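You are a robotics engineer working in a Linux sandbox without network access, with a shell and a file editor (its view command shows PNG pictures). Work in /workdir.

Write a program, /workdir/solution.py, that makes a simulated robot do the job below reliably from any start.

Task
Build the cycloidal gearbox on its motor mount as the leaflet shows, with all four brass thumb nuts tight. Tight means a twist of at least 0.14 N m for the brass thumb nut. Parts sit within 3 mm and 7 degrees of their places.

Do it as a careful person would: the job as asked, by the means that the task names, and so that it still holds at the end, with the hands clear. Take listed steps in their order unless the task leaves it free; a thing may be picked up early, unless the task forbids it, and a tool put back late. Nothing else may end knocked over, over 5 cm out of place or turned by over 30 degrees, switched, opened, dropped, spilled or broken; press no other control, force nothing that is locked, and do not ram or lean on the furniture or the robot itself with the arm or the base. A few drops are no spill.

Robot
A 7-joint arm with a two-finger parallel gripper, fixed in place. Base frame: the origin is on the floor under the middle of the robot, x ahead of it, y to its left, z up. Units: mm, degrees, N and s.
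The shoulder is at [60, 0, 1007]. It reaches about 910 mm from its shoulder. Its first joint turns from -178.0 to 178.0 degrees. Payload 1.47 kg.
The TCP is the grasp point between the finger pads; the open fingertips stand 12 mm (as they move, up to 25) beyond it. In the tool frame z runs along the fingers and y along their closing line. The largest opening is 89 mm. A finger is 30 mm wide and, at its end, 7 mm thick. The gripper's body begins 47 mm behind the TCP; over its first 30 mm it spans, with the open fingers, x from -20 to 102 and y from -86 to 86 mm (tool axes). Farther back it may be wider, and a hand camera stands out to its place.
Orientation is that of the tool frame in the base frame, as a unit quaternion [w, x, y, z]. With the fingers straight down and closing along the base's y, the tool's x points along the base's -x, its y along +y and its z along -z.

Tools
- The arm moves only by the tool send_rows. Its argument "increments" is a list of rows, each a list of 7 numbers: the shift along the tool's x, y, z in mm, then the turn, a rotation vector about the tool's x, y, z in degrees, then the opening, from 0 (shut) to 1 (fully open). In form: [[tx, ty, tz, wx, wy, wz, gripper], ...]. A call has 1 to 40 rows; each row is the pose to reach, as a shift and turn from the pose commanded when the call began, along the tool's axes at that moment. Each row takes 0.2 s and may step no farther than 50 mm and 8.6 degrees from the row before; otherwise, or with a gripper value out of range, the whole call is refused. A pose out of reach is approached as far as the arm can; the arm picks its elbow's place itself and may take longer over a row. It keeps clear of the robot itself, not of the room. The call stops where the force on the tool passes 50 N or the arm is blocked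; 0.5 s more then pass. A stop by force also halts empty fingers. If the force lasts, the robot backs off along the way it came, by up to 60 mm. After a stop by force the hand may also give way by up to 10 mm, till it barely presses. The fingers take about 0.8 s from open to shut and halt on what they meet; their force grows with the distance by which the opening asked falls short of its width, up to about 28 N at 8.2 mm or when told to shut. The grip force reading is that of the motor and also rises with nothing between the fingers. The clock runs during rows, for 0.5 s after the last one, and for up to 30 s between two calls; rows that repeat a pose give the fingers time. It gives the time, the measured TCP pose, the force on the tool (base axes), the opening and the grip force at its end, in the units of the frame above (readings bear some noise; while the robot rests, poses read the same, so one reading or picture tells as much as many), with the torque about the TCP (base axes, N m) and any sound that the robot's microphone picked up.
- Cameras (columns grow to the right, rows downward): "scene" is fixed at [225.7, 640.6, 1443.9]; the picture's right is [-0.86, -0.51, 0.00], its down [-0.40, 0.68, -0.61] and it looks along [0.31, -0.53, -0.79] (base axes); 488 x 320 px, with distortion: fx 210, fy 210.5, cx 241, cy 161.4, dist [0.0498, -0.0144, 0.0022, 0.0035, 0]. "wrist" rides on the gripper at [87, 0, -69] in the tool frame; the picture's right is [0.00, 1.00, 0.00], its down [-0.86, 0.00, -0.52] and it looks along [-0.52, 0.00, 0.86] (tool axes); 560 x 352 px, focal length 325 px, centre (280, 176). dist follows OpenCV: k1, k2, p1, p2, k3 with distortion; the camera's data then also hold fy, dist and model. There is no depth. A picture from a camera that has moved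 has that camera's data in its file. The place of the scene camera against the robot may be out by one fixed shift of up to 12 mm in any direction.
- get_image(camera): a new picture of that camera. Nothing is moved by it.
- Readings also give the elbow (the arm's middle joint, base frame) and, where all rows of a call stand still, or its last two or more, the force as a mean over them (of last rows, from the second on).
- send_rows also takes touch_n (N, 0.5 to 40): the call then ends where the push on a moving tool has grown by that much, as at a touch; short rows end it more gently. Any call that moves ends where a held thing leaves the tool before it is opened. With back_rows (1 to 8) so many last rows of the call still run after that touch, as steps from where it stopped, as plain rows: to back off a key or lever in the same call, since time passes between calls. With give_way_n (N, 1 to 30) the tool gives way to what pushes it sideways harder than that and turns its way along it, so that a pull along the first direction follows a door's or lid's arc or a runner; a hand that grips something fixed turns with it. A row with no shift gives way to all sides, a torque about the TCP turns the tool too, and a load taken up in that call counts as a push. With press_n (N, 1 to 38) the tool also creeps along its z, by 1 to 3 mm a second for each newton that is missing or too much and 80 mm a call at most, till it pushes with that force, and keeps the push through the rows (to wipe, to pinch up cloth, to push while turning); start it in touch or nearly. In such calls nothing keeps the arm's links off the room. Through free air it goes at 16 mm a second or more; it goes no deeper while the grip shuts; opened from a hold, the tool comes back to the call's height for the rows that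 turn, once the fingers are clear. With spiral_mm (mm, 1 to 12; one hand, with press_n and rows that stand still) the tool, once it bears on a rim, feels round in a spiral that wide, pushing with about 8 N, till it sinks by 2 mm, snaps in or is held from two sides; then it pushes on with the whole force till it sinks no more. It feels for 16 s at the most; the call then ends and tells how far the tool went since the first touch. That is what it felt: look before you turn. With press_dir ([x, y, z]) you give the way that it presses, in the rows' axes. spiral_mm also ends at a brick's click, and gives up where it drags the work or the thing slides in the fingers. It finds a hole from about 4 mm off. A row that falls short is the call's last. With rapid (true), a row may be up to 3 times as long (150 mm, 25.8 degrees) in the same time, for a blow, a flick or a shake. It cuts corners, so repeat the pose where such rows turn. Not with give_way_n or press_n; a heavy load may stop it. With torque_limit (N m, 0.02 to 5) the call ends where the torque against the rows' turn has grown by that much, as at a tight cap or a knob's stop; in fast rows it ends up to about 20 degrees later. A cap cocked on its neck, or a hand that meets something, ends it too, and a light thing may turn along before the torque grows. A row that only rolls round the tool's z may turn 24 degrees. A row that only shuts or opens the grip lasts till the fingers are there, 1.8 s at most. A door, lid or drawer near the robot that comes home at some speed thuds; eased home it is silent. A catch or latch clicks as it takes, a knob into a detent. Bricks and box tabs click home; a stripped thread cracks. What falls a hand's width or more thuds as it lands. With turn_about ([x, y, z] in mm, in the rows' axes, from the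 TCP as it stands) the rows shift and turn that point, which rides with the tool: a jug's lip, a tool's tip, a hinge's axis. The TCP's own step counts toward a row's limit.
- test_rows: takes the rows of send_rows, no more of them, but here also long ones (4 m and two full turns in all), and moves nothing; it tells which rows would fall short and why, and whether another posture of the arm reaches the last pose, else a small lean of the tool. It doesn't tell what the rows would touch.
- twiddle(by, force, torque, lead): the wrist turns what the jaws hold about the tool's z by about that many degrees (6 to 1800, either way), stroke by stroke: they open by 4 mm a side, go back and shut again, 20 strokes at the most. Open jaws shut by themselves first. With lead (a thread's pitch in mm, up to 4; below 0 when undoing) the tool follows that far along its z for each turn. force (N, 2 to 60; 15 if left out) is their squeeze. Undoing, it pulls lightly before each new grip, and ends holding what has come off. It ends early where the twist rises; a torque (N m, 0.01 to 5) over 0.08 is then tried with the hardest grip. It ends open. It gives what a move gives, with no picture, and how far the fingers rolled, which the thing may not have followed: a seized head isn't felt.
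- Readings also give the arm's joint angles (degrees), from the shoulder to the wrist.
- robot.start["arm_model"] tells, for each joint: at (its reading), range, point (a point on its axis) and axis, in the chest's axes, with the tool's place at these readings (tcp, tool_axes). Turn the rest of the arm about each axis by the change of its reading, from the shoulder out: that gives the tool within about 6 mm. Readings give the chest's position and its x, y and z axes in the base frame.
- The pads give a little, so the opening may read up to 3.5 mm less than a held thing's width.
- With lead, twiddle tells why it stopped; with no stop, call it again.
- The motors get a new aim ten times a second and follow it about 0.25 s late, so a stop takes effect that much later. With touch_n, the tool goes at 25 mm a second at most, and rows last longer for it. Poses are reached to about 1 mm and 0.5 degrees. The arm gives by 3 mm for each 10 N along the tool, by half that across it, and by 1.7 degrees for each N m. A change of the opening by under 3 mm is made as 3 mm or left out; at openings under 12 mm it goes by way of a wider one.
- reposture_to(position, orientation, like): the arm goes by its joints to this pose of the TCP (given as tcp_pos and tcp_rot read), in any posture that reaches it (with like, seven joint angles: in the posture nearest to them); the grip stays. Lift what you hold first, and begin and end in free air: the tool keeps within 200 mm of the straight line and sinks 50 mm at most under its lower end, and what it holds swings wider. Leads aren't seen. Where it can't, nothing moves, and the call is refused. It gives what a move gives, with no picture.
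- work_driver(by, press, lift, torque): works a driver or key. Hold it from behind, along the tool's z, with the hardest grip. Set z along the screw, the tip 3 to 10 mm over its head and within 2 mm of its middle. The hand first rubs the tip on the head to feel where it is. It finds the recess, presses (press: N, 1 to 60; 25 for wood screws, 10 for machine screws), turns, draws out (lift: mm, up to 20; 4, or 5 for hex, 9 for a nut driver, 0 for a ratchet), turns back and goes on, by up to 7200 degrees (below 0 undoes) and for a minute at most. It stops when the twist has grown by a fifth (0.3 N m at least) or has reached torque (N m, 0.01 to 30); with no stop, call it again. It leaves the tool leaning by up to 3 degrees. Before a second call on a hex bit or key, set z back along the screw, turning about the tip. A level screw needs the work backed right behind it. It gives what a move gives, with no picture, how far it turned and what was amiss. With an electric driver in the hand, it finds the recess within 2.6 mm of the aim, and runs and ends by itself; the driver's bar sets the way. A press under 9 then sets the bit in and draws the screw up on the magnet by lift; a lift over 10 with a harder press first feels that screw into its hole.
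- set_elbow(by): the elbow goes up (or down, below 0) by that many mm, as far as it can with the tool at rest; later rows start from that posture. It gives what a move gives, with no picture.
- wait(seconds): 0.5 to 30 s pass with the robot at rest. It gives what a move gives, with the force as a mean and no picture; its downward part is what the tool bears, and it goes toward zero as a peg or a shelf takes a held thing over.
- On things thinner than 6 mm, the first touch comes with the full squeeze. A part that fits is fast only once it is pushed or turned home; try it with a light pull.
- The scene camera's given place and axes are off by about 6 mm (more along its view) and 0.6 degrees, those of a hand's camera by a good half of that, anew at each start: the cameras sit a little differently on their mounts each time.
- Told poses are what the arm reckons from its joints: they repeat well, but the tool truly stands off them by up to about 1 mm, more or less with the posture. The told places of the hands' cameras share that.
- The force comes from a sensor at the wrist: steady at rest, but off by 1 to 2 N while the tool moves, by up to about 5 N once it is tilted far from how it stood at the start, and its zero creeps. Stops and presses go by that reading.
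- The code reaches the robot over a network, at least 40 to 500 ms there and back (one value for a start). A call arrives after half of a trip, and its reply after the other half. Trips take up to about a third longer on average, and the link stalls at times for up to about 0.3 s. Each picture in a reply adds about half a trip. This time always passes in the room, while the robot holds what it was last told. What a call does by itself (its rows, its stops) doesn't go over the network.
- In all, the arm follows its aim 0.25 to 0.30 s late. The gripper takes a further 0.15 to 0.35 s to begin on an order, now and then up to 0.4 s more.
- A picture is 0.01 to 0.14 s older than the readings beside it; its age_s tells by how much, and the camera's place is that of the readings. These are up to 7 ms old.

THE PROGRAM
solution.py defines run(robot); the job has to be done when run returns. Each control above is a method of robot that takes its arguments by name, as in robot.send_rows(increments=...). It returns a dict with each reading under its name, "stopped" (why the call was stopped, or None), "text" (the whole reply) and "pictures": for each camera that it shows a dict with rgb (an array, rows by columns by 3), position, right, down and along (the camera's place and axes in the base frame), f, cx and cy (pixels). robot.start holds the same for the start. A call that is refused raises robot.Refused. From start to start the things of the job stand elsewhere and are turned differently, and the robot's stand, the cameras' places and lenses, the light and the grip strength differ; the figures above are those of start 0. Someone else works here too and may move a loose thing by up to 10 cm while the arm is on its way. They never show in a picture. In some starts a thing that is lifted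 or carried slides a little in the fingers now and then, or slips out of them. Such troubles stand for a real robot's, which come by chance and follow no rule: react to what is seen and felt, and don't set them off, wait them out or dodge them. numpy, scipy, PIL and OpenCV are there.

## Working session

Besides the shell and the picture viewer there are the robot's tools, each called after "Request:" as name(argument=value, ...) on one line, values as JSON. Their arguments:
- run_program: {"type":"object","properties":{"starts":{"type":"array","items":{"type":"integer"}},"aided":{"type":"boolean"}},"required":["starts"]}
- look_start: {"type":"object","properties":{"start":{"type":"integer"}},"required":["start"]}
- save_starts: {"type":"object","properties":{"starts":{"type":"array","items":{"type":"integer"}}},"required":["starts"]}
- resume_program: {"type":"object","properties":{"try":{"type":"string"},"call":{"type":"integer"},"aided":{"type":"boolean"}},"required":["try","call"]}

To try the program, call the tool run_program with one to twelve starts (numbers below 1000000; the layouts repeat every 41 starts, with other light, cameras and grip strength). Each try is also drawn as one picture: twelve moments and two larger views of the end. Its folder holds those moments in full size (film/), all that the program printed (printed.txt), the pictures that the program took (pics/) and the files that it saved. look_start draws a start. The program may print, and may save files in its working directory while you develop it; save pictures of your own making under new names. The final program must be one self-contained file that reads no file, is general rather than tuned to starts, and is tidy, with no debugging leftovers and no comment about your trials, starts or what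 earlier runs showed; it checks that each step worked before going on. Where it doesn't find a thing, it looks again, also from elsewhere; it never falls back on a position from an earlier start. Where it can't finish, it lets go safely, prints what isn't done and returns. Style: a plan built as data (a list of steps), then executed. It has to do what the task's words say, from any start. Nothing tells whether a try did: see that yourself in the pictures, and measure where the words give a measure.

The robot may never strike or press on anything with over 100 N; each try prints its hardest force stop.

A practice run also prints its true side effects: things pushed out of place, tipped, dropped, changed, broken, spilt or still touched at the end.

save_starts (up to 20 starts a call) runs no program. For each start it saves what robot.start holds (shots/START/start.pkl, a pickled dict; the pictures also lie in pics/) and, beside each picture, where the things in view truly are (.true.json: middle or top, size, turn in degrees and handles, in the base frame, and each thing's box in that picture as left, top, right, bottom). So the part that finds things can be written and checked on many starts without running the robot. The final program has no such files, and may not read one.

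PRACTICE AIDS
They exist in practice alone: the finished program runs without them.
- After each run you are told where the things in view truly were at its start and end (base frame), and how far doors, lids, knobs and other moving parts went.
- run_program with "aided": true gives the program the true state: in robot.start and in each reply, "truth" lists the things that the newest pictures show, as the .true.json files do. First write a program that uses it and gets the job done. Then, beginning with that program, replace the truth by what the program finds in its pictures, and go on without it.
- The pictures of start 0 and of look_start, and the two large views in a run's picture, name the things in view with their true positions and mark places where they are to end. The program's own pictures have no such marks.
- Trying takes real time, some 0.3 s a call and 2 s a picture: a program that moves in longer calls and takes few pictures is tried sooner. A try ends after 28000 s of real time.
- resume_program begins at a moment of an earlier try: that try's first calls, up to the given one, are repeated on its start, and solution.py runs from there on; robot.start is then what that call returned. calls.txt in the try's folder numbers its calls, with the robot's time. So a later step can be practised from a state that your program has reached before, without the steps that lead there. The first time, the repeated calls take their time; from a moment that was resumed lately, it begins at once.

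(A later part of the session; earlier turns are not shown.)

```bash
cd /workdir && cat src/10_shapes.py src/40_bench.py
```

```text
"""Builds the cycloidal gearbox on its motor mount. Units: mm, degrees, N."""
import re
from contextlib import suppress
from dataclasses import dataclass, replace
from functools import lru_cache

import cv2
import numpy as np
from scipy.ndimage import binary_fill_holes, gaussian_filter1d, maximum_filter
from scipy.optimize import least_squares
from scipy.spatial.transform import Rotation


class Trouble(Exception):
    """A step did not work; the message says what was seen or felt."""


# ---------------------------------------------------------------- geometry
# The pose of an upright thing is [x, y, z of its foot, yaw]. An outline is an
# array of rows [point, normal]; the normal points away from the face it bounds.

UP = np.array([0.0, 0.0, 1.0])


def polar(radius, angle, z=0.0):
    return np.array([radius * np.cos(np.radians(angle)), radius * np.sin(np.radians(angle)), z])


def heading(vector):
    return float(np.degrees(np.arctan2(vector[1], vector[0])))


def wrap(angle, period=360.0):
    return (angle + period / 2) % period - period / 2


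def apart(a, b):
    """Distance as seen from above."""
    return float(np.hypot(a[0] - b[0], a[1] - b[1]))


def spin(angle):
    c, s, _ = polar(1, angle)
    return np.array([[c, -s, 0], [s, c, 0], [0, 0, 1]])


def placed(rows, pose):
    """Points, or an outline, taken from a thing's own frame to the base frame."""
    rows, turn = np.asarray(rows, float), spin(pose[3]).T
    points = rows[..., :3] @ turn + pose[:3]
    return points if rows.shape[-1] == 3 else np.hstack([points, rows[:, 3:] @ turn])


def rim(radius, centre, count=40, start=0.0, end=360.0):
    angles = start + (np.arange(count) + 0.5) * (end - start) / count
    return np.array([[*(polar(radius, a) + centre), *polar(1, a)] for a in angles])


def hollow(outline):
    return outline * [1, 1, 1, -1, -1, -1]


def holes(number, circle, radius, z, first=0.0):
    return np.vstack([hollow(rim(radius, polar(circle, first + 360 * k / number, z), 14))
                      for k in range(number)])


def side(distance, half, z, angle=0.0, count=16):
    rows = [[distance, y, z, 1, 0, 0] for y in np.linspace(-half, half, count)]
    return placed(rows, [0, 0, 0, angle])


def dee(radius, flat, x, z):
    """A circle round (x, 0) with a flat toward +x."""
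    cut = np.degrees(np.arccos(flat / radius))
    return np.vstack([rim(radius, [x, 0, z], 24, cut + 8, 352 - cut),
                      side(x + flat, 0.75 * polar(radius, cut)[1], z, count=12)])


def lobes(valley, z):
    a = np.linspace(0, 2 * np.pi, 98, endpoint=False)
    radius = 27.85 - 1.8 * np.cos(7 * a) - 0.19 * np.cos(14 * a)
    points = np.stack([radius * np.cos(a), radius * np.sin(a), np.full_like(a, z)], 1)
    normals = np.cross(np.roll(points, -1, 0) - np.roll(points, 1, 0), UP)
    normals /= np.linalg.norm(normals, axis=1, keepdims=True)
    return placed(np.hstack([points, normals]), [0, 0, 0, valley])


# ---------------------------------------------------------------- the kit

BENCH_Z = 740.0          # height of the bench top
PLATE = 60.0             # heights on the mount, from its foot
WASHER = PLATE + 1.8
SHAFT_TOP = PLATE + 25.5
POST_TOP = PLATE + 28.2
STUD_TOP = PLATE + 46.3
THROW = 1.8              # eccentricity of the cams
DRIVE_CIRCLE = 19.0
PIN_CIRCLE = 32.0
STUD_CIRCLE = 40.0 * 2 ** 0.5


@dataclass(eq=False)
class Kind:
    name: str
    outline: np.ndarray   # edges of its upper faces, the main face first
    shade: tuple          # mix of R, G, B and greenness in which those faces stand out bright
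    hues: tuple           # range of the main face's hue, None for grey
    period: float         # turn after which it looks the same, 0 if round
    half: tuple           # half length, half width and corner radius from above
    height: float
    width: float = 0.0    # between the fingers
    probe: float = 1.0    # opening at which the fingertips bear on it alone, once it is fitted
    tips: float = 2.5     # height of the fingertips over its foot, when gripped
    ledge: float = 0.0    # height of its wide part, where it is gripped above that
    push: float = 10.0    # force that it stands without tipping in the fingers
    upright: object = None   # for a part on its side: the kind that it is

    @property
    def face(self):
        return self.outline[np.abs(self.outline[:, 2] - self.outline[0, 2]) < 2.5]


def cam_outline(offset):
    return np.vstack([rim(7.6, 9 * UP), hollow(dee(4.6, 3.4, offset, 9))])


def ring_outline(outer, inner, z):
    return np.vstack([rim(outer, z * UP), hollow(rim(inner, z * UP, 28))])


def disc_outline(valley):
    return np.vstack([lobes(valley, 9), holes(7, DRIVE_CIRCLE, 4.3, 9), hollow(rim(12.3, 9 * UP))])


def square(half, z):
    return np.vstack([side(50, half, z, 90 * k) for k in range(4)])


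RED_CAM = Kind("red cam", cam_outline(-THROW), (1, -0.3, 0), (-20, 20), 360,
               (8, 8, 8), 9, 16, 11, push=3)
BLUE_CAM = Kind("blue cam", cam_outline(THROW), (0, -0.3, 1), (200, 250), 360,
                (8, 8, 8), 9, 16, 11, push=3)
BUSH = Kind("bronze bush", ring_outline(11.5, 8.8, 9), (1, 0, -0.3), (25, 75), 0,
            (12, 12, 12), 9, 24, 19.5, push=3)
NUT = Kind("thumb nut", ring_outline(9.3, 3.7, 14), (1, 0, -0.3), (33, 80), 0,
           (10, 10, 10), 14, 20, 10, 3.5)
ORANGE_DISC = Kind("orange disc", disc_outline(0), (1, 0, -0.3), (8, 34), 360 / 7,
                   (30, 30, 30), 9, 56.6, 36)
TEAL_DISC = Kind("teal disc", disc_outline(180), (-0.8, 0.3, 1), (160, 195), 360 / 7,
                 (30, 30, 30), 9, 56.6, 36)
FLANGE = Kind("output flange", np.vstack([rim(25, 23.5 * UP, 60), rim(11.6, 52 * UP)]),
              (0, -0.3, 0, -250), None, 360 / 7, (25, 25, 25), 52, 24, 14, 38, 23.5)
COVER = Kind("cover", np.vstack([square(40, 9), holes(8, PIN_CIRCLE, 4.6, 9),
                                 holes(4, STUD_CIRCLE, 3.4, 9, 45), ring_outline(20.4, 12.6, 23.7)]),
             (0.6, -0.3, 0.7), None, 90, (50, 50, 6), 24, 42, 31, 12.5, 10)
PIN = Kind("ring pin", rim(3.0, 46 * UP, 20), (-0.3, 0, 1), None, 0, (4, 4, 4), 46, 8, 1, 33)
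RACK = Kind("pin rack", np.vstack([side(62, 25, 20, a, 12) for a in (0, 180)]
                                  + [side(32, 54, 20, a, 24) for a in (90, 270)]),
            (1.3, -0.5, -0.2), (15, 65), 180, (62, 32, 4), 20)
MOUNT = Kind("motor mount", np.vstack([square(27, PLATE), holes(8, PIN_CIRCLE, 4.3, PLATE),
                                       hollow(rim(23, WASHER * UP, 48))]),
             (0.6, -0.3, 0.7), None, 90, (50, 50, 6), STUD_TOP)
RACK_HOLES = np.array([[x, y, 5.0] for y in (-16, 16) for x in (-45, -15, 15, 45)])
LEAFLET_HALF, LEAFLET_DEPTH, LEAFLET_HEIGHT = 210.0, 193.0, 265.0


def on_its_side(kind):
    return replace(kind, half=(kind.height / 2, kind.width / 2, 0), height=kind.width,
                   tips=min(kind.width / 2 - 2.5, 6), upright=kind)


FALLEN = {kind: on_its_side(kind) for kind in (RED_CAM, BLUE_CAM, BUSH, NUT, PIN)}
DISCS = ORANGE_DISC, TEAL_DISC


# ---------------------------------------------------------------- the bench

LOOSE = {RACK: 1, COVER: 1, ORANGE_DISC: 1, TEAL_DISC: 1, FLANGE: 1, BUSH: 2, NUT: 4,
         RED_CAM: 1, BLUE_CAM: 1, PIN: 8}
MAP_STEP = 4.0
SHELF_HALF = 25.0        # a small part may come to rest on a thing of this half width
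CLEAR_SIGHT = 0.68       # score of a sighting that leaves no doubt


@dataclass(eq=False)
class Thing:
    kind: Kind
    pose: np.ndarray
    score: float = 1.0
    square: bool = True      # whether it is known to stand level

    @property
    def part(self):
        return self.kind.upright or self.kind


@lru_cache(maxsize=None)
def hand_points(opening):
    """Points on the hull of the fingers, the gripper and its camera, in the tool frame."""
    points = []
    for back in np.arange(0, 70, 6.0):
        thickness = min(42, 8 + max(0, back - 22))
        points += [[x, way * (opening / 2 + y), tip_reach(opening) - back]
                   for x in np.linspace(-1, 1, 5) * (15 if back < 45 else 20)
                   for y in (1, thickness / 2, thickness) for way in (-1, 1)]
    points += [[x, y, z] for x, z in ((-20, -67), (-20, -57), (-20, -47), (-7, -47), (7, -47), (20, -47))
               for y in np.linspace(-1, 1, 17) * (opening / 2 + 42)]
    points += [[x, y, -47] for x in np.linspace(32, 102, 8) for y in np.linspace(-35, 35, 8)]
    points += [polar(1, angle, z) * [40, 55, 1] for angle in range(0, 360, 10)
               for z in (-77, -87, -97, -107, -120, -140, -240)]
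    return np.array(points)


def distance_outside(points, pose, half):
    """How far points lie outside a rounded rectangle, as seen from above."""
    over = np.abs((points - pose[:3]) @ spin(pose[3]))[..., :2] - (np.array(half[:2]) - half[2])
    return np.linalg.norm(np.maximum(over, 0), axis=-1) + np.minimum(over.max(-1), 0) - half[2]


class Bench:
    """What is known of the bench: the mat, the leaflet, the mount and the loose things."""

    def __init__(self, mount):
        self.mount = mount
        self.leaflet = None
        self.things, self.built = [], []
        self.racked = LOOSE[PIN]
        self.tried = []          # places and tool yaws at which the present step has had no luck
        self.grid = level_grid(mount, 600, MAP_STEP, BENCH_Z)
        self.mat = np.zeros(self.grid.shape[:2], bool)
        self.seen = np.zeros(self.grid.shape[:2], bool)

    def all(self, kind):
        return [thing for thing in self.things if thing.part is kind]

    def left(self, kind):
        return LOOSE[kind] - sum(thing.kind is kind for thing in self.built)

    def lacks(self, kind):
        return sum(thing.score > CLEAR_SIGHT for thing in self.all(kind)) < self.left(kind)

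    def tries(self, thing):
        return [yaw for place, yaw in self.tried if apart(place, thing.pose) < 15]

    def take_in(self, view, kinds):
        """Adds what a view shows of the mat and of things that stand on it."""
        green, shown = greenness(cv2.blur(view.sample(view.rgb, self.grid), (2, 2))), view.shows(self.grid)
        if (green[shown] > 0.12).any():
            self.mat |= shown & (green > np.median(green[shown & (green > 0.12)]) - 0.1)
        self.seen |= shown
        middle = view.place + view.axes[:, 2] * (self.mount[2] - view.place[2]) / view.axes[2, 2]
        span = 0.85 * np.linalg.norm(middle - view.place)
        for kind in kinds:
            step = 1.0 if kind.half[1] < 15 else 1.5 if kind.half[0] < 40 else 2.0
            for score, pose in spot(view, kind, middle, span, step, 0.5) if kind is not PIN else ():
                sight = np.linspace(pose[:3] + kind.height * UP, view.place, 100)
                if (self.floor(sight) < np.maximum(sight[:, 2], self.mount[2] + PLATE - 1)).all():
                    self.add(Thing(kind, pose, score))

    def strays(self, view, kind):
        """What may be parts of a kind by colour and size, however and on whatever they lie."""
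        found, (thin, wide) = [], sorted((kind.width, kind.height))
        for rays in patches(view, kind) if kind in (*FALLEN, *DISCS) else ():
            heights = self.mount[2] + np.arange(STUD_TOP + thin, 0, -1.0)
            line = view.place + (view.place[2] - heights)[:, None] * rays.mean(0)
            floors = self.floor(line)
            floor = floors[np.argmax(heights <= floors + thin / 2)]
            border = view.place + (view.place[2] - floor - 0.8 * thin) * rays
            centre, sides, angle = cv2.minAreaRect(np.float32(border[:, :2]))
            misfit = max(wide - 1 - max(sides), max(sides) - np.hypot(wide, thin) - 1, 2 * (thin - 2.5 - min(sides)), 0)
            lying = kind in FALLEN and min(sides) / max(sides) < 0.54 + thin / wide / 2
            yaw = angle + 90 * ((sides[0] > sides[1]) != (kind is PIN))
            if misfit < 0.2 * wide and (kind is not PIN or min(sides) < 2 * thin):
                found.append(Thing(FALLEN[kind] if lying else kind, np.r_[centre, floor, yaw], 0.7 - misfit / wide, False))
        return sorted(found, key=lambda thing: -thing.score)

    def add(self, new):
        """Keeps the clearest sightings that do not overlap, as many as the kit has."""
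        new.score -= 0.04 * len(self.tries(new))
        if not self.may_rest(new):
            return
        kept = []
        for thing in sorted(self.things + [new], key=lambda thing: -thing.score):
            free = not any(self.explains(other, thing) for other in kept)
            if free and sum(other.part is thing.part for other in kept) < self.left(thing.part):
                kept.append(thing)
        self.things = kept

    def remove(self, thing):
        self.things = [other for other in self.things if other is not thing]

    @staticmethod
    def explains(thing, other):
        """Whether the other sighting may be a piece of this thing."""
        level = abs(thing.pose[2] - other.pose[2]) < 5 or thing.kind.half[1] < SHELF_HALF
        gap = distance_outside(other.pose[:3], thing.pose, thing.kind.half) - other.kind.half[1]
        return level and gap < -4 and other.kind.half[1] < 2 * thing.kind.half[1]

    def floor(self, points):
        """The height at which a part would come to rest at each of these places."""
        return np.max([np.where(distance_outside(points, pose, half) < 0, pose[2] + height, self.mount[2])
                       for pose, half, height in self.blocks() if half[1] >= SHELF_HALF], 0)

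    def may_rest(self, thing):
        """Whether a sighting is on the mat or on top of something, and is not of a fitted part."""
        if any(other.kind is thing.part and apart(other.pose, thing.pose) < 16 for other in self.built):
            return False
        if thing.pose[2] > self.mount[2]:
            return True
        outside = distance_outside(self.grid, thing.pose, thing.kind.half)
        round_it = (outside > 3) & (outside < 20)
        return round_it.any() and self.mat[round_it].mean() > 0.35

    def find_leaflet(self):
        """Finds the leaflet's foot as a notch of its width in the mat."""
        evidence = np.where(self.mat, 1, np.where(self.seen, -1, 0)).astype(np.float32)
        offsets = level_grid((0, 0), LEAFLET_HALF + 50, MAP_STEP, 0)
        best = 0.55
        for yaw in np.arange(0, 360, 2.0):
            x, y, _ = np.moveaxis(offsets @ spin(yaw), -1, 0)
            out, behind = np.abs(x) - LEAFLET_HALF, (y > 0) & (y < 28)
            areas = [(1, (out < 0) & (y < 0) & (y > -16)), (-1, (out < 0) & behind),
                     (1, (out > 0) & (out < 24) & behind), (-1, (out < 0) & (out > -24) & behind)]
            kernel = sum(sign * area / area.sum() for sign, area in areas) / 4
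            score = cv2.filter2D(evidence, -1, kernel.astype(np.float32), borderType=cv2.BORDER_CONSTANT)
            if score.max() > best:
                best, self.leaflet = score.max(), np.r_[self.grid.reshape(-1, 3)[score.argmax()], yaw]

    def blocks(self, without=None):
        """Everything in the way, as (pose, half sizes, height)."""
        blocks = [(self.mount, (65, 50, 0), 6), (self.mount, MOUNT.half, PLATE), (self.mount, (4, 4, 4), SHAFT_TOP)]
        for angle in (45, 135, 225, 315):
            post = np.r_[placed(polar(STUD_CIRCLE, angle), self.mount), 0]
            blocks += [(post, (6, 6, 6), POST_TOP), (post, (3, 3, 3), STUD_TOP)]
        for thing in self.things + self.built:
            kind = thing.kind
            if thing is without:
                continue
            blocks.append((thing.pose, kind.half, kind.ledge or kind.height))
            if kind.ledge:
                blocks.append((thing.pose, (kind.width / 2,) * 3, kind.height))
            if kind is RACK and self.racked and not (without and without.kind is PIN):
                blocks.append((thing.pose, (50, 21, 4), 51))
        return blocks

    def clearance(self, points, without=None):
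        least = min(np.maximum(distance_outside(points, pose, half), points[:, 2] - pose[2] - height).min()
                    for pose, half, height in self.blocks(without))
        if self.leaflet is not None:
            x, y, z = ((points - self.leaflet[:3]) @ spin(self.leaflet[3])).T
            off_face = (z * LEAFLET_DEPTH - y * LEAFLET_HEIGHT) / np.hypot(LEAFLET_DEPTH, LEAFLET_HEIGHT)
            outside = np.maximum.reduce([off_face, np.abs(x) - LEAFLET_HALF, z - LEAFLET_HEIGHT])
            least = min(least, outside.min() - 8)
        return float(least)

    def room(self, point, yaw, tilt, opening, without=None):
        """How much air the hand has round it at a pose."""
        return self.clearance(hand_points(round(opening)) @ attitude(yaw, tilt).T + point, without)

    def free_spot(self, near, without):
        """A roomy place on the mat within easy reach."""
        air = cv2.distanceTransform(binary_fill_holes(self.mat).astype(np.uint8), cv2.DIST_L2, 5) * MAP_STEP
        for pose, half, height in self.blocks(without):
            air = np.minimum(air, distance_outside(self.grid, pose, half) - (35 if height > 55 else 0))
        reach = np.linalg.norm(self.grid[..., :2] - SHOULDER[:2], axis=-1)
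        merit = np.minimum(air, 75) - np.maximum(np.abs(reach - 495) - 70, 0) - np.abs(reach - 495) / 50
        merit -= np.linalg.norm(self.grid[..., :2] - near[:2], axis=-1) / 20
        return self.grid.reshape(-1, 3)[merit.argmax()]
```

```bash
cd /workdir && cat src/20_vision.py; cat dev/rec.py; cat dev/seg.sh dev/lg.sh
```

```text
# ---------------------------------------------------------------- seeing

CAMERA_AT = np.array([87.0, 0.0, -69.0])                       # in the tool frame
CAMERA_AXES = np.array([[0, 1, 0], [-0.8562, 0, -0.5167], [-0.5167, 0, 0.8562]]).T
MAT_COLOUR = np.array([0.76, 1.0, 0.84])
# What may be amiss with the hand camera: shift, turn, focal length (%), distortion (%).
LENS_SPREAD = np.array([3.0, 3.0, 3.0, 0.5, 0.5, 0.5, 1.5, 2.0])


def tip_reach(width):
    """How far the fingertips stand beyond the TCP at an opening."""
    return float(np.sqrt(55 ** 2 - (width / 2 - 9) ** 2) - 29.9)


def greenness(rgb):
    return np.log((rgb[..., 1] + 4) / (0.7 * rgb[..., 0] + 0.3 * rgb[..., 2] + 4))


class View:
    """A picture with its camera. Pixels that show the fingers are left out."""

    def __init__(self, picture, lens=np.zeros(8), width=None):
        self.rgb = np.asarray(picture["rgb"], np.float32)
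        axes = np.array([picture["right"], picture["down"], picture["along"]], float).T
        self.told = np.array(picture["position"], float), Rotation.from_matrix(axes).as_matrix(), picture["f"]
        self.middle = np.array([picture["cx"], picture["cy"]]) - 0.5
        self.correct(lens)
        self.clear = np.zeros(self.rgb.shape[:2], np.float32)
        self.clear[2:-2, 2:-2] = 1
        if width is not None:
            tool = self.told[1] @ CAMERA_AXES.T
            for way in (-1, 1):
                finger = [[x, way * (width / 2 + y), tip_reach(width) - back]
                          for x in (-15, 15) for y, back in ((1, 0), (8, 0), (1, 60), (22, 60))]
                self.hide((np.array(finger) - CAMERA_AT) @ tool.T + self.told[0])

    def correct(self, lens):
        place, axes, focal = self.told
        self.place = place + axes @ lens[:3]
        self.axes = axes @ Rotation.from_rotvec(lens[3:6], degrees=True).as_matrix()
        self.focal, self.bulge = focal * (1 + lens[6] / 100), lens[7] / 100

    def hide(self, points):
        """Leaves out what lies behind the hull of these points."""
        cv2.fillConvexPoly(self.clear, cv2.convexHull(self.project(points).round().astype(np.int32)), 0)

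    def project(self, points):
        local = (points - self.place) @ self.axes
        flat = np.clip(local[..., :2] / np.maximum(local[..., 2:], 1.0), -2, 2)
        return flat * self.focal * (1 + self.bulge * (flat ** 2).sum(-1, keepdims=True)) + self.middle

    def sample(self, image, points, smooth=cv2.INTER_LINEAR):
        pixels = self.project(points if points.ndim == 3 else points[None]).astype(np.float32)
        values = cv2.remap(image, pixels[..., 0], pixels[..., 1], smooth)
        return values if points.ndim == 3 else values[0]

    def shows(self, points):
        return self.sample(self.clear, points) > 0.99

    def shaded(self, shade):
        return np.dstack([self.rgb, greenness(self.rgb)])[..., :len(shade)] @ np.float32(shade)

    def rays(self, pixels):
        """The lines of sight through pixels, scaled to fall by one unit."""
        flat = (pixels - self.middle) / self.focal
        flat /= 1 + self.bulge * (flat ** 2).sum(-1, keepdims=True)
        rays = np.c_[flat, np.ones(len(flat))] @ self.axes.T
        return rays / np.maximum(-rays[:, 2:], 0.05)

    def balanced(self):
        """The picture with the green mat as its white balance."""
        pixels = self.rgb[::4, ::4].reshape(-1, 3)
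        mat = pixels[(greenness(pixels) > 0.12) & (pixels[:, 1] > 35)]
        return np.float32(self.rgb * (MAT_COLOUR / np.median(mat, 0) if len(mat) > 200 else 1 / 128))


def level_grid(centre, span, step, z):
    ticks = np.arange(-round(span / step), round(span / step) + 1) * step
    x, y = np.meshgrid(ticks + centre[0], ticks + centre[1])
    return np.stack([x, y, np.full_like(x, z)], -1)


def match(view, kind, near, span, step, yaws=None):
    """Slides a kind's outline over the picture; gives (score, pose), the best first."""
    face = kind.face
    size = np.hypot(face[:, 0], face[:, 1]).max()
    if yaws is None:
        yaws = np.arange(0, kind.period, step * (30 if size < 10 else 100 / size)) if kind.period else [0]
    grid = level_grid(near, span + size + 2 * step, step, near[2] + face[0, 2])
    image = cv2.GaussianBlur(view.sample(view.shaded(kind.shade), grid), (0, 0), 0.8)
    slope_y, slope_x = np.gradient(image)
    seen = cv2.erode(view.shows(grid).astype(np.float32), np.ones((5, 5)))
    weight = seen / (np.hypot(slope_x, slope_y) + 4.0)
    reach = int(size / step) + 2
    best, best_yaw = np.full(image.shape, -1.0), np.zeros(image.shape)
    for yaw in yaws:
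        rows = placed(face, [0, 0, 0, yaw])
        across, down = (np.round(rows[:, :2] / step).astype(int) + reach).T
        score = 0
        for slope, normal in ((slope_x, rows[:, 3]), (slope_y, rows[:, 4])):
            kernel = np.zeros((2 * reach + 1,) * 2, np.float32)
            np.add.at(kernel, (down, across), -normal / len(rows))
            score = score + cv2.filter2D(slope * weight, -1, kernel, borderType=cv2.BORDER_CONSTANT)
        best_yaw[score > best] = yaw
        best = np.maximum(best, score)
    inside = np.abs(grid[..., :2] - near[:2]).max(-1) <= span
    peaks = np.argwhere((best == maximum_filter(best, reach)) & (best > 0.2) & inside)
    found = [(best[i, j], np.array([*grid[i, j, :2], near[2], best_yaw[i, j]])) for i, j in peaks]
    return sorted(found, key=lambda hit: -hit[0])


def has_colour(view, kind, pose):
    rows = placed(kind.face, pose)
    points = rows[:, :3] - (1.2 if kind.half[0] < 15 else 2.0) * rows[:, 3:]
    points = points[view.shows(points)]
    if len(points) < len(rows) / 3:
        return False
    rgb = np.median(view.sample(view.balanced(), points), 0)
    hue, saturation, _ = cv2.cvtColor(rgb[None, None], cv2.COLOR_RGB2HSV)[0, 0]
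    if kind.hues is None:
        return saturation < 0.3 and not (90 < hue < 170 and saturation > 0.15)
    glares = kind in (BUSH, NUT) and np.median(view.sample(view.rgb, points).max(1)) > 235
    return glares or ((hue - kind.hues[0]) % 360 <= kind.hues[1] - kind.hues[0] and saturation > 0.15)


def find_edges(view, image, rows, window):
    """For each outline point: the pixel where the face ends, the edge's normal, and if it is there."""
    step = min(0.1, window / 10) if window < 2.5 else window / 25
    offsets = np.arange(-window - 3 * step, window + 3.5 * step, step)
    lines = rows[:, None, :3] + rows[:, None, 3:] * offsets[None, :, None]
    fall = -gaussian_filter1d(view.sample(image, lines, cv2.INTER_CUBIC), 0.2 / step, 1, order=1) / step
    at = fall.argmax(1)
    points = rows[:, :3] + rows[:, 3:] * offsets[at][:, None]
    pixel_size = np.linalg.norm(points - view.place, axis=1) / view.focal
    there = (at > 2) & (at < len(offsets) - 3) & (fall.max(1) * pixel_size > 4) & view.shows(points)
    pixels = view.project(points)
    along = view.project(points + 0.1 * np.cross(UP, rows[:, 3:])) - pixels
    along /= np.linalg.norm(along, axis=1, keepdims=True) + 1e-9
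    return pixels, along[:, ::-1] * [1, -1], there


def fit(views, shade, model, guess, spread, windows=(2.0, 1.0, 0.8)):
    """Adjusts the numbers of a model till its outline lies on the edges in the views.

    Gives the numbers and the share of the outline in view that lies on an edge."""
    guess, spread = np.array(guess, float), np.array(spread, float)
    images = [view.shaded(shade) for view in views]
    change = np.zeros(len(guess))
    for window in windows:
        rows = model(guess + change * spread)
        edges = [find_edges(view, image, rows, window) for view, image in zip(views, images)]

        def misses(trial):
            points = model(guess + trial * spread)[:, :3]
            return np.concatenate([((view.project(points) - pixels) * normals).sum(1)[there]
                                   for view, (pixels, normals, there) in zip(views, edges)])

        def softened(trial):
            miss, scale = misses(trial), max(0.4, window / 2)
            return np.concatenate([np.sign(miss) * scale * np.sqrt(np.log1p((miss / scale) ** 2)), trial])

        change = least_squares(softened, change, max_nfev=15).x
    on_edge = (np.abs(misses(change)) < 1.0).sum()
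    in_view = sum(view.shows(rows[:, :3]).sum() for view in views)
    return guess + change * spread, on_edge / max(in_view, len(rows) * len(views) / 2)


def refine(views, kind, pose, rise=0.01, windows=(2.0, 1.0, 0.8)):
    """Fits the pose of a thing; rise is how unsure its height is."""
    return fit(views, kind.shade, lambda trial: placed(kind.outline, trial), pose,
               [5, 5, rise, 20 if kind.period else 0.01], windows)


def spot(view, kind, near, span, step, least=0.4):
    """The things of a kind that a view shows round a place, as (score, pose), the best first."""
    return [(score, pose) for score, pose in match(view, kind, np.asarray(near, float), span, step)[:12]
            if score > least and has_colour(view, kind, pose)]


def patches(view, kind):
    """The patches of a kind's colour that are wholly in view, each as the lines of sight round it."""
    rgb = cv2.GaussianBlur(view.balanced(), (0, 0), 0.7)
    hue, saturation, value = np.moveaxis(cv2.cvtColor(rgb, cv2.COLOR_RGB2HSV), -1, 0)
    if kind.hues is None:
        masks = [(greenness(128 * rgb) < 0.13, 3)]
    else:
        tinted = (np.abs(wrap(hue - np.mean(kind.hues))) < 0.4 * np.ptp(kind.hues)) & (value > 0.25)
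        masks = [(tinted & (saturation > least), gap) for least, gap in ((0.3, 3), (0.57, 3), (0.25, 13))]
    borders = []
    for mask, gap in masks:
        mask = cv2.morphologyEx(mask.astype(np.uint8), cv2.MORPH_CLOSE, np.ones((gap, gap)))
        borders += [border[:, 0] for border in cv2.findContours(mask, cv2.RETR_LIST, cv2.CHAIN_APPROX_NONE)[0]
                    if cv2.contourArea(border, True) < -20]
    return [view.rays(border) for border in borders if view.clear[border[:, 1], border[:, 0]].all()]


def mat_bearing(picture):
    """In which direction the green mat lies from the shoulder."""
    view = View(picture)
    grid = level_grid(SHOULDER, 800, 8, BENCH_Z)
    rgb = cv2.GaussianBlur(view.sample(view.rgb, grid), (0, 0), 1.5)
    usable = view.shows(grid) & (np.linalg.norm(grid[..., :2] - SHOULDER[:2], axis=-1) < 800)
    green = greenness(rgb)
    mat = usable & (green > np.mean(np.percentile(green[usable], [20, 95])))
    count, labels, sizes, _ = cv2.connectedComponentsWithStats(mat.astype(np.uint8))
    if count < 2:
        return 0.0
    return heading(grid[labels == 1 + sizes[1:, cv2.CC_STAT_AREA].argmax()].mean(0) - SHOULDER)


def calibrate(views, mount):
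    """Finds the hand camera's errors and the mount's pose from views all round the mount."""
    def model(numbers):
        for view in views:
            view.correct(numbers[:8])
        return placed(MOUNT.outline, numbers[8:])

    targets = []
    for view in views:
        hits = match(view, MOUNT, mount, 14, 0.8, mount[3] + np.arange(-4, 5, 2))
        if not hits:
            raise Trouble("the mount is missing in a close view")
        pose, _ = refine([view], MOUNT, hits[0][1], 8, (3.0, 1.5, 1.0))
        targets.append(view.project(placed(MOUNT.outline, pose)[::8, :3]))
    guess, spread = np.r_[np.zeros(8), mount], np.r_[LENS_SPREAD, 20, 20, 0.15, 10]

    def misses(change):
        points = model(guess + change * spread)[::8, :3]
        return np.concatenate([(view.project(points) - target).ravel()
                               for view, target in zip(views, targets)] + [change])

    rough = guess + least_squares(misses, np.zeros(12), loss="soft_l1").x * spread
    numbers, share = fit(views, MOUNT.shade, model, rough, spread, (1.2, 1.0))
    if share < 0.6:
        raise Trouble("the close views of the mount do not agree")
    return numbers[:8], numbers[8:]


def shaft_flat(view, mount):
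    """The yaw of the flat on the motor shaft: on that side its bright end is cut away."""
    mount, _ = refine([view], MOUNT, mount, windows=(1.0,))
    edge = [[2.7, y, SHAFT_TOP - 0.8] for y in (-1, 0, 1)]
    sides = sorted((view.sample(view.rgb, placed(edge, [*mount[:3], yaw])).mean(), yaw)
                   for yaw in mount[3] + np.arange(0, 360, 90))
    if sides[0][0] > 0.8 * sides[1][0]:
        raise Trouble("the flat of the motor shaft is not seen")
    return sides[0][1]


def flange_yaw(view, pose):
    """The yaw of the standing flange, by the edges of the drive pins that show under its plate."""
    across = polar(1, heading(pose[:3] - view.place) + 90)
    foot = pose[:3] + across * (across @ (refine([view], FLANGE, pose)[0] - pose)[:3])
    view.hide(rim(FLANGE.half[0] + 0.5, foot + 17 * UP)[:, :3])
    image = np.log(view.rgb.mean(2) + 10)

    def contrast(yaw):
        points = foot + [polar(DRIVE_CIRCLE, yaw + k * FLANGE.period, z) for k in range(7) for z in range(1, 14)]
        shades = [view.sample(image, points + way * across, cv2.INTER_CUBIC) for way in (-3.5, -1.3, 1.3, 3.5)]
        edges = np.sqrt(np.abs((shades[0] - shades[1]) * (shades[3] - shades[2])))
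        return np.average(edges, weights=view.shows(points) + 1e-6)

    return max(np.arange(0, FLANGE.period, 0.5), key=contrast)




# ---- dev wrapper
import pickle as _pk, time as _tm, traceback as _tb
class _Rec:
    def __init__(s, robot):
        s._r=robot; s.start=robot.start; s.Refused=robot.Refused; s.log=[('start',{},s._slim(robot.start))]; s.n=0
    def _slim(s,r):
        r=dict(r)
        if r.get('pictures'):
            r['pictures']={c:{**p,'rgb':cv2.imencode('.png',np.asarray(p['rgb']))[1]} for c,p in r['pictures'].items()}
        return r
    def __getattr__(s,name):
        def call(**kw):
            try: r=getattr(s._r,name)(**kw)
            except s.Refused as e:
                s.log.append((name,kw,{'refused':str(e)})); dbg('REFUSED',name,e); raise
            s.n+=1; s.log.append((name,kw,{**s._slim(r),'n':s.n}))
            if name!='get_image' and 'tcp_pos' in r:
                o={k:v for k,v in kw.items() if k not in('increments','position','orientation','like')}
                _LOG.append(f"   #{s.n} {name[:4]} t{r['time_s']} {r['tcp_pos']} F{r['contact_force']} Mz{r['moment'][2]} w{r['width']} j3={r['joint angles'][2]} j7={r['joint angles'][6]} {o or ''} {(r['stopped'] or '').replace('stopped in row','row').replace('the force on the tool changed by as much as was asked','TOUCH').split('; the commanded')[0][:200]}")
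            return r
        return call
_LOG=[]; _R=None
def dbg(*a):
    _LOG.append(f"@{_R.n if _R else 0} "+' '.join(str(np.round(x,2)) if isinstance(x,(np.ndarray,float,np.floating)) else str(x) for x in a))
np.set_printoptions(suppress=True,linewidth=200)
_run=run
_KINDS={k.name:k for k in list(globals().values()) if isinstance(k,Kind)}
_RESUME=globals().get('RESUME'); _DONE=[0]
def _dump(job,done):
    b=job.bench; t=lambda L:[(x.kind.name,x.pose,x.score) for x in L]
    _pk.dump(dict(done=done,lens=job.hand.lens,opening=job.hand.opening,bench={**{k:v for k,v in b.__dict__.items() if k!='grid'},'things':t(b.things),'built':t(b.built)}),open(f'state_{_R.n}.pkl','wb'))
    dbg('=== state',_R.n,'done',done)
def _restore(job):
    st=_pk.load(open(f'/workdir/runs/{_RESUME[0]}/state_{_RESUME[1]}.pkl','rb')); _R.n=_RESUME[1]
    job.bench=Bench(st['bench']['mount']); job.bench.__dict__.update(st['bench']); job.hand.lens=st['lens']; job.hand.opening=st['opening']; _DONE[0]=st['done']
    for n in('things','built'): setattr(job.bench,n,[Thing(_KINDS[a],b,c) for a,b,c in st['bench'][n]])
_att=Job.attempt; _print=print
def print(*a): str(a[0]).endswith('dropped') or _print(*[str(x)[:150] if not str(x).startswith(('Trace',' ')) else x for x in a]); dbg('PRINT',*a)
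def _attempt(job,step):
    if _RESUME and job.bench is None: _restore(job)
    i=PLAN.index(step) if step in PLAN else 50
    if i<_DONE[0] or i in globals().get('SKIP',()): return True
    dbg('--- step',i,step.what); ok=_att(job,step)
    if job.bench and i in globals().get('DUMP',(1,15)): _dump(job,i+1)
    return ok
Job.attempt=_attempt
def run(robot):
    global _R
    _R=_Rec(robot); t=_tm.time(); c=_tm.process_time()
    try: _run(_R)
    except Exception: _print(_tb.format_exc()[-500:]); dbg(_tb.format_exc())
    finally:
        _pk.dump(_R.log,open('rec.pkl','wb')); open('log.txt','w').write('\n'.join(_LOG)+'\n')
        print('real s',round(_tm.time()-t),'cpu',round(_tm.process_time()-c))
#!/bin/bash
# seg.sh RUN a b [width]: log between calls
awk -v a=$2 -v b=$3 '{n=$1; gsub(/[@#]/,"",n); if (n+0>=a && n+0<=b) print}' /workdir/runs/$1/log.txt | sed -E 's/array\(//g; s/np.float64\(//g; s/([0-9]\.[0-9]{1})[0-9]+/\1/g; s/[(),]//g; s/ +/ /g; s/ send t[0-9.]+//; s/ Mz[-0-9.]+//' | cut -c1-${4:-150}
#!/bin/bash
grep "^@" /workdir/runs/$1/log.txt | sed -E 's/array\(//g; s/np.float64\(//g; s/([0-9]\.[0-9]{2})[0-9]+/\1/g; s/[(),]//g; s/ +/ /g' | cut -c1-${2:-160}
```

```bash
cd /workdir && dev/seg.sh 026_start12 431 470 | cut -c1-220; echo; dev/seg.sh 026_start33 237 311 | cut -c1-220 | head -50
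```

```text
@431 DROP thumb nut 0.0 [ 529. -190.9 892.1] -> [517 -242 747]t0 [353 -91 747]t0 [408 179 747]t0
@431 PRINT screw on thumb nut 1: dropped
 #432 [528.4 -190.5 928.7] F[0.2 0.6 -0.4] w10.0 j3=20.2 j7=-19.6 
 #433 [528.8 -190.4 882.6] F[0.0 0.5 -0.2] w10.0 j3=19.4 j7=-18.4 {'touch_n': 3} 
 #434 [528.8 -190.5 873.6] F[-0.5 -0.1 0.2] w10.0 j3=19.2 j7=-18.2 {'touch_n': 2} 
 #435 [528.8 -189.9 928.7] F[-0.1 0.2 -0.4] w10.0 j3=19.2 j7=-19.1 
@435 felt nothing
 #436 [528.9 -190.2 949.4] F[-0.1 0.2 -0.4] w88.4 j3=19.1 j7=-20.1 
 #437 [523.9 -188.6 1059.5] F[-0.6 0.6 0.2] w88.4 j3=21.7 j7=-6.6 
@438 search ['thumb ' 353 -92 0.9 'thumb ' 410 178 0.9 'thumb ' 617 144 0.9 'thumb ' 518 -242 0.8]
 #439 [353.5 -92.9 949.7] F[-0.1 0.5 0.2] w88.4 j3=14.3 j7=-54.6 
@440 look 0.8
@440 A Up [354.5 -92.0 740.9 -0. ]
@440 take [354.5 -92.0 740.9 -0. ] roll 47.3 tilt 0 0.0 True room 14.3 34
 #441 [354.7 -91.4 830.3] F[0.0 0.2 -0.2] w34.4 j3=16.3 j7=-53.4 
 #442 [355.2 -91.5 791.4] F[-0.5 0.2 1.1] w34.4 j3=17.2 j7=-51.6 {'touch_n': 4} row 3: TOUCH
@442 PRINT screw on thumb nut 1: the hand met something over the thumb nut
 #443 [355.3 -92.0 851.5] F[-0.4 0.3 -0.2] w34.4 j3=14.8 j7=-53.4 {'touch_n': 25} 
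 #444 [355.1 -91.9 950.2] F[-0.1 0.2 -0.2] w34.4 j3=12.7 j7=-54.4 
 #445 [529.1 -190.4 949.1] F[-0.4 0.2 -0.3] w34.4 j3=17.5 j7=2.2 
 #446 [528.6 -191.7 929.1] F[-0.2 0.4 -0.3] w10.4 j3=17.2 j7=2.3 
 #447 [528.1 -189.5 881.8] F[0.0 0.4 -0.1] w10.4 j3=16.6 j7=3.5 {'touch_n': 3} 
 #448 [528.3 -189.6 873.6] F[-0.1 0.4 -0.2] w10.4 j3=16.4 j7=3.7 {'touch_n': 2} 
 #449 [528.1 -189.8 927.7] F[0.0 0.2 -0.3] w10.4 j3=16.4 j7=2.4 
@449 felt nothing
 #450 [528.4 -189.7 950.5] F[-0.2 0.4 -0.2] w88.8 j3=16.3 j7=2.0 
 #451 [354.8 -92.3 949.7] F[-0.1 0.1 0.1] w88.8 j3=20.4 j7=51.2 
@452 look 0.8
@452 A Up [354.2 -92.2 740.9 0. ]
@452 take [354.2 -92.2 740.9 0. ] roll -72.6 tilt 0 0.0 True room 12.9 34
 #453 [353.9 -92.2 829.9] F[0.0 0.1 -0.2] w34.0 j3=27.4 j7=62.8 
 #454 [354.4 -92.0 787.7] F[0.0 0.5 0.3] w34.0 j3=29.5 j7=65.9 {'touch_n': 4} row 3: TOUCH
@454 PRINT screw on thumb nut 1: the hand met something over the thumb nut
 #455 [354.4 -92.2 847.4] F[-0.6 0.1 -0.1] w34.0 j3=25.6 j7=62.0 {'touch_n': 25} 
 #456 [353.9 -92.3 950.4] F[-0.3 0.2 -0.4] w34.0 j3=20.6 j7=61.4 
 #457 [529.3 -189.9 949.5] F[-0.4 0.3 -0.3] w34.0 j3=16.4 j7=1.8 
 #458 [528.3 -190.4 928.5] F[-0.4 0.4 -0.3] w10.0 j3=16.1 j7=2.5 
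 #459 [528.2 -190.8 882.5] F[-0.1 0.2 -0.3] w10.0 j3=15.4 j7=2.7 {'touch_n': 3} 
 #460 [528.4 -190.8 873.7] F[-0.3 0.0 0.1] w10.0 j3=15.3 j7=2.9 {'touch_n': 2} 
 #461 [528.4 -190.5 927.9] F[-0.2 0.2 -0.3] w10.0 j3=15.2 j7=2.3 
@461 felt nothing
 #462 [528.4 -190.6 950.7] F[-0.4 0.1 -0.4] w88.8 j3=15.1 j7=2.0 
 #463 [355.5 -91.4 950.3] F[-0.2 0.1 -0.4] w88.8 j3=8.6 j7=-121.5 
@464 look 0.8
@464 A Up [354.2 -91.9 740.9 0. ]
@464 take [354.2 -91.9 740.9 0. ] roll 107.3 tilt 0 0.0 False room 12.8 34
 #465 [353.0 -91.8 829.4] F[-0.1 0.2 -0.3] w33.6 j3=10.8 j7=-111.7 
 #466 [354.3 -91.8 787.4] F[-0.1 0.6 0.4] w33.6 j3=11.1 j7=-110.5 {'touch_n': 4} row 3: TOUCH
@466 PRINT screw on thumb nut 1: the hand met something over the thumb nut
 #467 [355.2 -91.9 847.9] F[-0.4 0.3 -0.2] w33.6 j3=9.8 j7=-110.7 {'touch_n': 25} 
@467 PRINT FAILED screw on thumb nut 1
@467 --- step 19 screw on thumb nut 2
 #468 [354.4 -91.7 949.2] F[-0.3 0.4 0.0] w88.4 j3=8.5 j7=-111.4 
 #469 [336.5 -58.5 950.4] F[-0.7 0.6 0.4] w88.4 j3=31.9 j7=59.4 
 #470 repo t873.9 [336.5 -58.7 950.5] F[-0.9 0.9 0.5] w88.4 j3=-19.1 j7=99.3 

@237 DROP thumb nut 0.0 [551.1 407.4 897.9] -> [614 456 747]t0 [506 523 750]t90 [419 566 747]t0
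@237 PRINT screw on thumb nut 1: dropped
 #238 [550.8 407.9 950.6] F[-0.2 0.2 0.1] w0.0 j3=4.6 j7=-4.0 
 #239 [578.0 379.3 949.2] F[-0.3 0.7 0.3] w0.0 j3=2.5 j7=0.8 
 #240 [577.7 380.7 927.7] F[-0.5 0.6 0.5] w10.1 j3=-0.1 j7=-0.2 
 #241 [577.5 380.1 882.7] F[-0.5 0.6 0.4] w10.1 j3=0.0 j7=-0.1 {'touch_n': 3} 
 #242 [577.5 380.0 873.9] F[-0.4 0.4 0.0] w10.1 j3=0.1 j7=-0.1 {'touch_n': 2} 
 #243 [577.8 380.0 927.2] F[-0.5 0.7 0.4] w10.1 j3=0.4 j7=-0.3 
@243 felt nothing
 #244 [577.5 379.9 949.9] F[-0.2 0.6 0.3] w88.9 j3=0.3 j7=0.0 
 #245 [509.4 372.2 1054.0] F[0.8 1.2 0.7] w88.9 j3=2.5 j7=0.1 
@246 search ['thumb ' 420 565 0.9 'thumb ' 613 455 0.9 'thumb ' 653 348 0.9 'thumb *' 508 521 0.7]
 #247 [419.7 565.4 949.7] F[0.2 0.5 0.5] w88.9 j3=10.4 j7=0.6 
@248 look 0.9
@248 A Up [419.2 565.6 740.2 0. ]
@248 take [419.2 565.6 740.2 0. ] roll 2.4 tilt 0 0.0 True room 32.0 34
 #249 [420.1 565.8 829.0] F[-0.4 0.3 0.3] w33.5 j3=9.8 j7=1.9 
 #250 [419.6 565.8 775.9] F[0.2 0.9 1.5] w33.9 j3=9.6 j7=2.0 {'touch_n': 4} row 4: TOUCH
@250 PRINT screw on thumb nut 1: the hand met something over the thumb nut
 #251 [418.8 565.3 835.9] F[-0.3 0.5 0.1] w33.9 j3=10.3 j7=1.7 {'touch_n': 25} 
 #252 [419.3 564.7 950.0] F[-0.6 0.6 0.4] w33.5 j3=10.9 j7=0.8 
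 #253 [577.9 380.0 949.4] F[-0.2 0.5 0.4] w33.5 j3=4.5 j7=1.3 
 #254 [577.4 380.4 927.8] F[-0.3 0.6 0.1] w9.8 j3=4.3 j7=1.8 
 #255 [577.5 380.5 881.4] F[-0.4 0.6 0.2] w9.8 j3=4.3 j7=2.0 {'touch_n': 3} 
 #256 [577.8 380.8 873.3] F[-0.2 0.2 0.2] w9.8 j3=4.3 j7=2.1 {'touch_n': 2} 
 #257 [578.3 380.5 928.1] F[0.0 0.4 0.4] w9.8 j3=4.8 j7=1.5 
@257 felt nothing
 #258 [578.4 380.1 949.0] F[0.1 0.3 0.2] w88.9 j3=4.8 j7=1.5 
 #259 [418.5 565.9 950.5] F[-0.2 0.2 0.3] w88.9 j3=-0.7 j7=77.4 
@260 look 0.9
@260 A Up [418.9 566.0 740.2 -0. ]
@260 take [418.9 566.0 740.2 -0. ] roll -77.6 tilt 0 0.0 True room 24.5 34
 #261 [418.8 566.9 829.1] F[-0.2 0.2 0.1] w33.9 j3=-0.6 j7=77.3 
 #262 [419.1 566.2 776.9] F[-0.5 1.2 1.5] w33.9 j3=-0.5 j7=77.3 {'touch_n': 4} row 4: TOUCH
@262 PRINT screw on thumb nut 1: the hand met something over the thumb nut
 #263 [419.2 565.2 836.9] F[0.0 0.6 0.2] w33.9 j3=-0.5 j7=77.3 {'touch_n': 25} 
 #264 [419.2 565.5 950.5] F[0.0 0.6 0.5] w33.9 j3=-0.4 j7=77.4 
 #265 [577.5 379.0 949.2] F[0.0 0.7 0.1] w33.9 j3=5.9 j7=1.8 
 #266 [577.0 380.6 927.9] F[-0.4 0.2 0.2] w10.1 j3=5.7 j7=2.4 
 #267 [577.5 379.9 881.1] F[-0.1 0.3 0.1] w10.1 j3=5.9 j7=2.1 {'touch_n': 3} 
 #268 [578.3 380.9 872.2] F[-0.2 0.4 0.2] w10.1 j3=5.8 j7=2.2 {'touch_n': 2} 
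 #269 [578.3 380.4 928.2] F[-0.1 0.2 0.0] w10.1 j3=5.9 j7=2.2 
@269 felt nothing
 #270 [578.3 380.5 950.1] F[-0.2 0.5 0.1] w88.5 j3=6.1 j7=2.1 
 #271 [418.8 565.9 950.4] F[0.2 0.2 0.3] w88.5 j3=25.6 j7=-74.5 
 #272 repo t506.8 [418.6 565.7 950.7] F[0.2 0.2 0.3] w88.5 j3=2.1 j7=-81.8 
 #273 [418.5 565.7 950.5] F[0.2 0.1 0.2] w88.5 j3=2.2 j7=-81.7 
@274 look 0.9
@274 A Up [419.3 566. 740.2 -0. ]
@274 take [419.3 566. 740.2 -0. ] roll 77.4 tilt 0 0.0 False room 32.0 34
```

```bash
cd /workdir && cat dev/show.py | head -40; cat dev/t_slip2.py; ls runs/026_start33; dev/lg.sh 026_start33 | tail -60 | cut -c1-140
```

```text
import sys; sys.path.insert(0,'/workdir/dev')
from util import *
run=sys.argv[1]; P=pics(run); ns=[int(x) for x in sys.argv[2].split(',')]
crop=[int(x) for x in sys.argv[3].split(',')] if len(sys.argv)>3 else [0,0,560,352]
sc=float(sys.argv[4]) if len(sys.argv)>4 else 1
ns=[min(P,key=lambda k:abs(k-n)) for n in ns]; print(ns)
montage([P[n][0]['rgb'][crop[1]:crop[3],crop[0]:crop[2]] for n in ns],int(sys.argv[5]) if len(sys.argv)>5 else 2,scale=sc,gamma=0.8)

_S=dict(left=0,way=None,rng=None)
_send=Hand.send; _take=Job.take; _att0=Job.attempt; _offer=Job.offer
def _a(job,step):
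    _S['left']=DROPS.get(PLAN.index(step),0); _S['job']=job; return _att0(job,step)
def _t(job,grasp):
    _take(job,grasp); _S['way']=None
    if _S['rng'] is None: _S['rng']=np.random.default_rng(int(job.bench.mount[0]*100)+SEED)
    if grasp.direct and _S['left']:
        _S['left']-=1; _S['way']=_S['rng'].uniform(0,apart(job.hand.at,job.bench.mount)+40)
def _o(job,*a): _S['way']=None; return _offer(job,*a)
def _s(h,rows,**o):
    if _S['way'] is not None and h.holding:
        d=[np.linalg.norm(r[:3]) for r in rows]
        if d[-1]>_S['way']:
            k=max(0,int(np.argmax(np.array(d)>_S['way']))-1); _S['way']=None; g=(h.width+6)/FULL_OPENING; kind=_S['job'].grasp.thing.kind
            rows=(list(rows)+[rows[-1]]*5)[:k+5]
            h.note(h.robot.send_rows(increments=[[*map(float,r),g*(i>=k)] for i,r in enumerate(rows)])); h.width=0; h.stand(8)
            r=h.robot.get_image(camera='scene'); T=[t for t in r.get('truth') or [] if kind.name.split()[0] in t['name'] and kind.name.split()[-1] in t['name']]
            dbg('DROP',kind.name,0.0,h.at,'->',' '.join(f"{[int(c) for c in t['centre']]}t{t['tilt']}" for t in sorted(T,key=lambda t:np.linalg.norm(h.at-t['centre'])) if kind is not PIN or t['tilt']>10))
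            raise Trouble('dropped')
        _S['way']-=d[-1]
    return _send(h,rows,**o)
Hand.send=_s; Job.take=_t; Job.attempt=_a; Job.offer=_o
SEED=0
DROPS={i:2 for i in range(2,8)}; SKIP=range(8,22)
DROPS={8:1,9:1,16:1,17:1,18:2,19:2}; SKIP=(2,3,4,5,6,7,10,11,12,13,14,15,20,21)
ATTEMPTS=5
def run(robot):
    job=Job(robot)
    for step in PLAN:
        if not job.attempt(step): print('FAILED',step.what)
    print('The end')
calls.txt
film
film.png
log.txt
pics
printed.txt
rec.pkl
solution.py
state_37.pkl
@237 PRINT screw on thumb nut 1: dropped
@243 felt nothing
@246 search ['thumb ' 420 565 0.92 'thumb ' 613 455 0.92 'thumb ' 653 348 0.91 'thumb *' 508 521 0.7]
@248 look 0.9
@248 A Up [419.2 565.68 740.28 0. ]
@248 take [419.2 565.68 740.28 0. ] roll 2.42 tilt 0 0.0 True room 32.08 34
@250 PRINT screw on thumb nut 1: the hand met something over the thumb nut
@257 felt nothing
@260 look 0.91
@260 A Up [418.92 566.01 740.28 -0. ]
@260 take [418.92 566.01 740.28 -0. ] roll -77.62 tilt 0 0.0 True room 24.59 34
@262 PRINT screw on thumb nut 1: the hand met something over the thumb nut
@269 felt nothing
@274 look 0.92
@274 A Up [419.36 566. 740.28 -0. ]
@274 take [419.36 566. 740.28 -0. ] roll 77.41 tilt 0 0.0 False room 32.08 34
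@276 PRINT screw on thumb nut 1: the hand met something over the thumb nut
@283 felt nothing
@287 look 0.92
@287 A Up [419.05 565.7 740.28 -0. ]
@287 take [419.05 565.7 740.28 -0. ] roll -147.6 tilt 0 0.0 False room 32.08 34
@299 set down [357.54 481.55 761.38 148.41] roll 0.0 0.0
@306 look 0.82
@306 A Up [360.31 482.36 740.28 0. ]
@306 take [360.31 482.36 740.28 0. ] roll 1.91 tilt 0 0.0 True room 58.87 34
@310 PRINT screw on thumb nut 1: the hand met something over the thumb nut
@311 PRINT FAILED screw on thumb nut 1
@311 --- step 19 screw on thumb nut 2
@314 look 0.79
@314 A Up [355.8 475.22 740.28 -0. ]
@314 take [355.8 475.22 740.28 -0. ] roll 1.9 tilt 0 0.0 True room 58.08 34
@316 PRINT screw on thumb nut 2: the hand met something over the thumb nut
@320 look 0.83
@320 A Up [352.53 486.18 740.28 0. ]
@320 take [352.53 486.18 740.28 0. ] roll -78.96 tilt 0 0.0 True room 37.0 34
@322 PRINT screw on thumb nut 2: the hand met something over the thumb nut
@327 look 0.58
@329 search ['thumb ' 613 455 0.92 'thumb ' 653 348 0.91 'thumb ' 360 481 0.79 'thumb *' 508 521 0.7]
@331 look 0.9
@331 A Up [613.58 455.81 740.28 -0. ]
@331 take [613.58 455.81 740.28 -0. ] roll 50.67 tilt -5 0.0 False room 7.2 34
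@341 set down [577.87 216.19 740.09 -67.55] roll 0.0 -5.0
@347 look 0.9
@347 A Up [577.88 216.26 740.28 0. ]
@347 take [577.88 216.26 740.28 0. ] roll -2.66 tilt 0 0.0 True room 46.08 34
@350 PRINT screw on thumb nut 2: the fingers hold nothing
@354 search ['thumb ' 652 347 0.92 'thumb ' 642 155 0.87 'thumb ' 360 481 0.79 'thumb *' 506 521 0.7]
@356 look 0.9
@356 A Up [652.77 348.5 740.28 0. ]
@356 take [652.77 348.5 740.28 0. ] roll -0.45 tilt 0 0.0 True room 18.29 34
@365 DROP thumb nut 0.0 [587.8 360.3 892.7] -> 
@365 PRINT screw on thumb nut 2: dropped
@368 search ['thumb ' 664 343 0.88 'thumb ' 642 155 0.87 'thumb ' 360 481 0.79 'thumb *' 506 521 0.7]
@370 look 0.88
@370 A Up [666.08 344.03 740.28 -0. ]
@370 take [666.08 344.03 740.28 -0. ] roll 0.42 tilt 0 0.0 True room 30.07 34
@379 DROP thumb nut 0.0 [587.3 358.1 893.4] -> 
@379 PRINT screw on thumb nut 2: dropped
@379 PRINT FAILED screw on thumb nut 2
@379 PRINT The end
```

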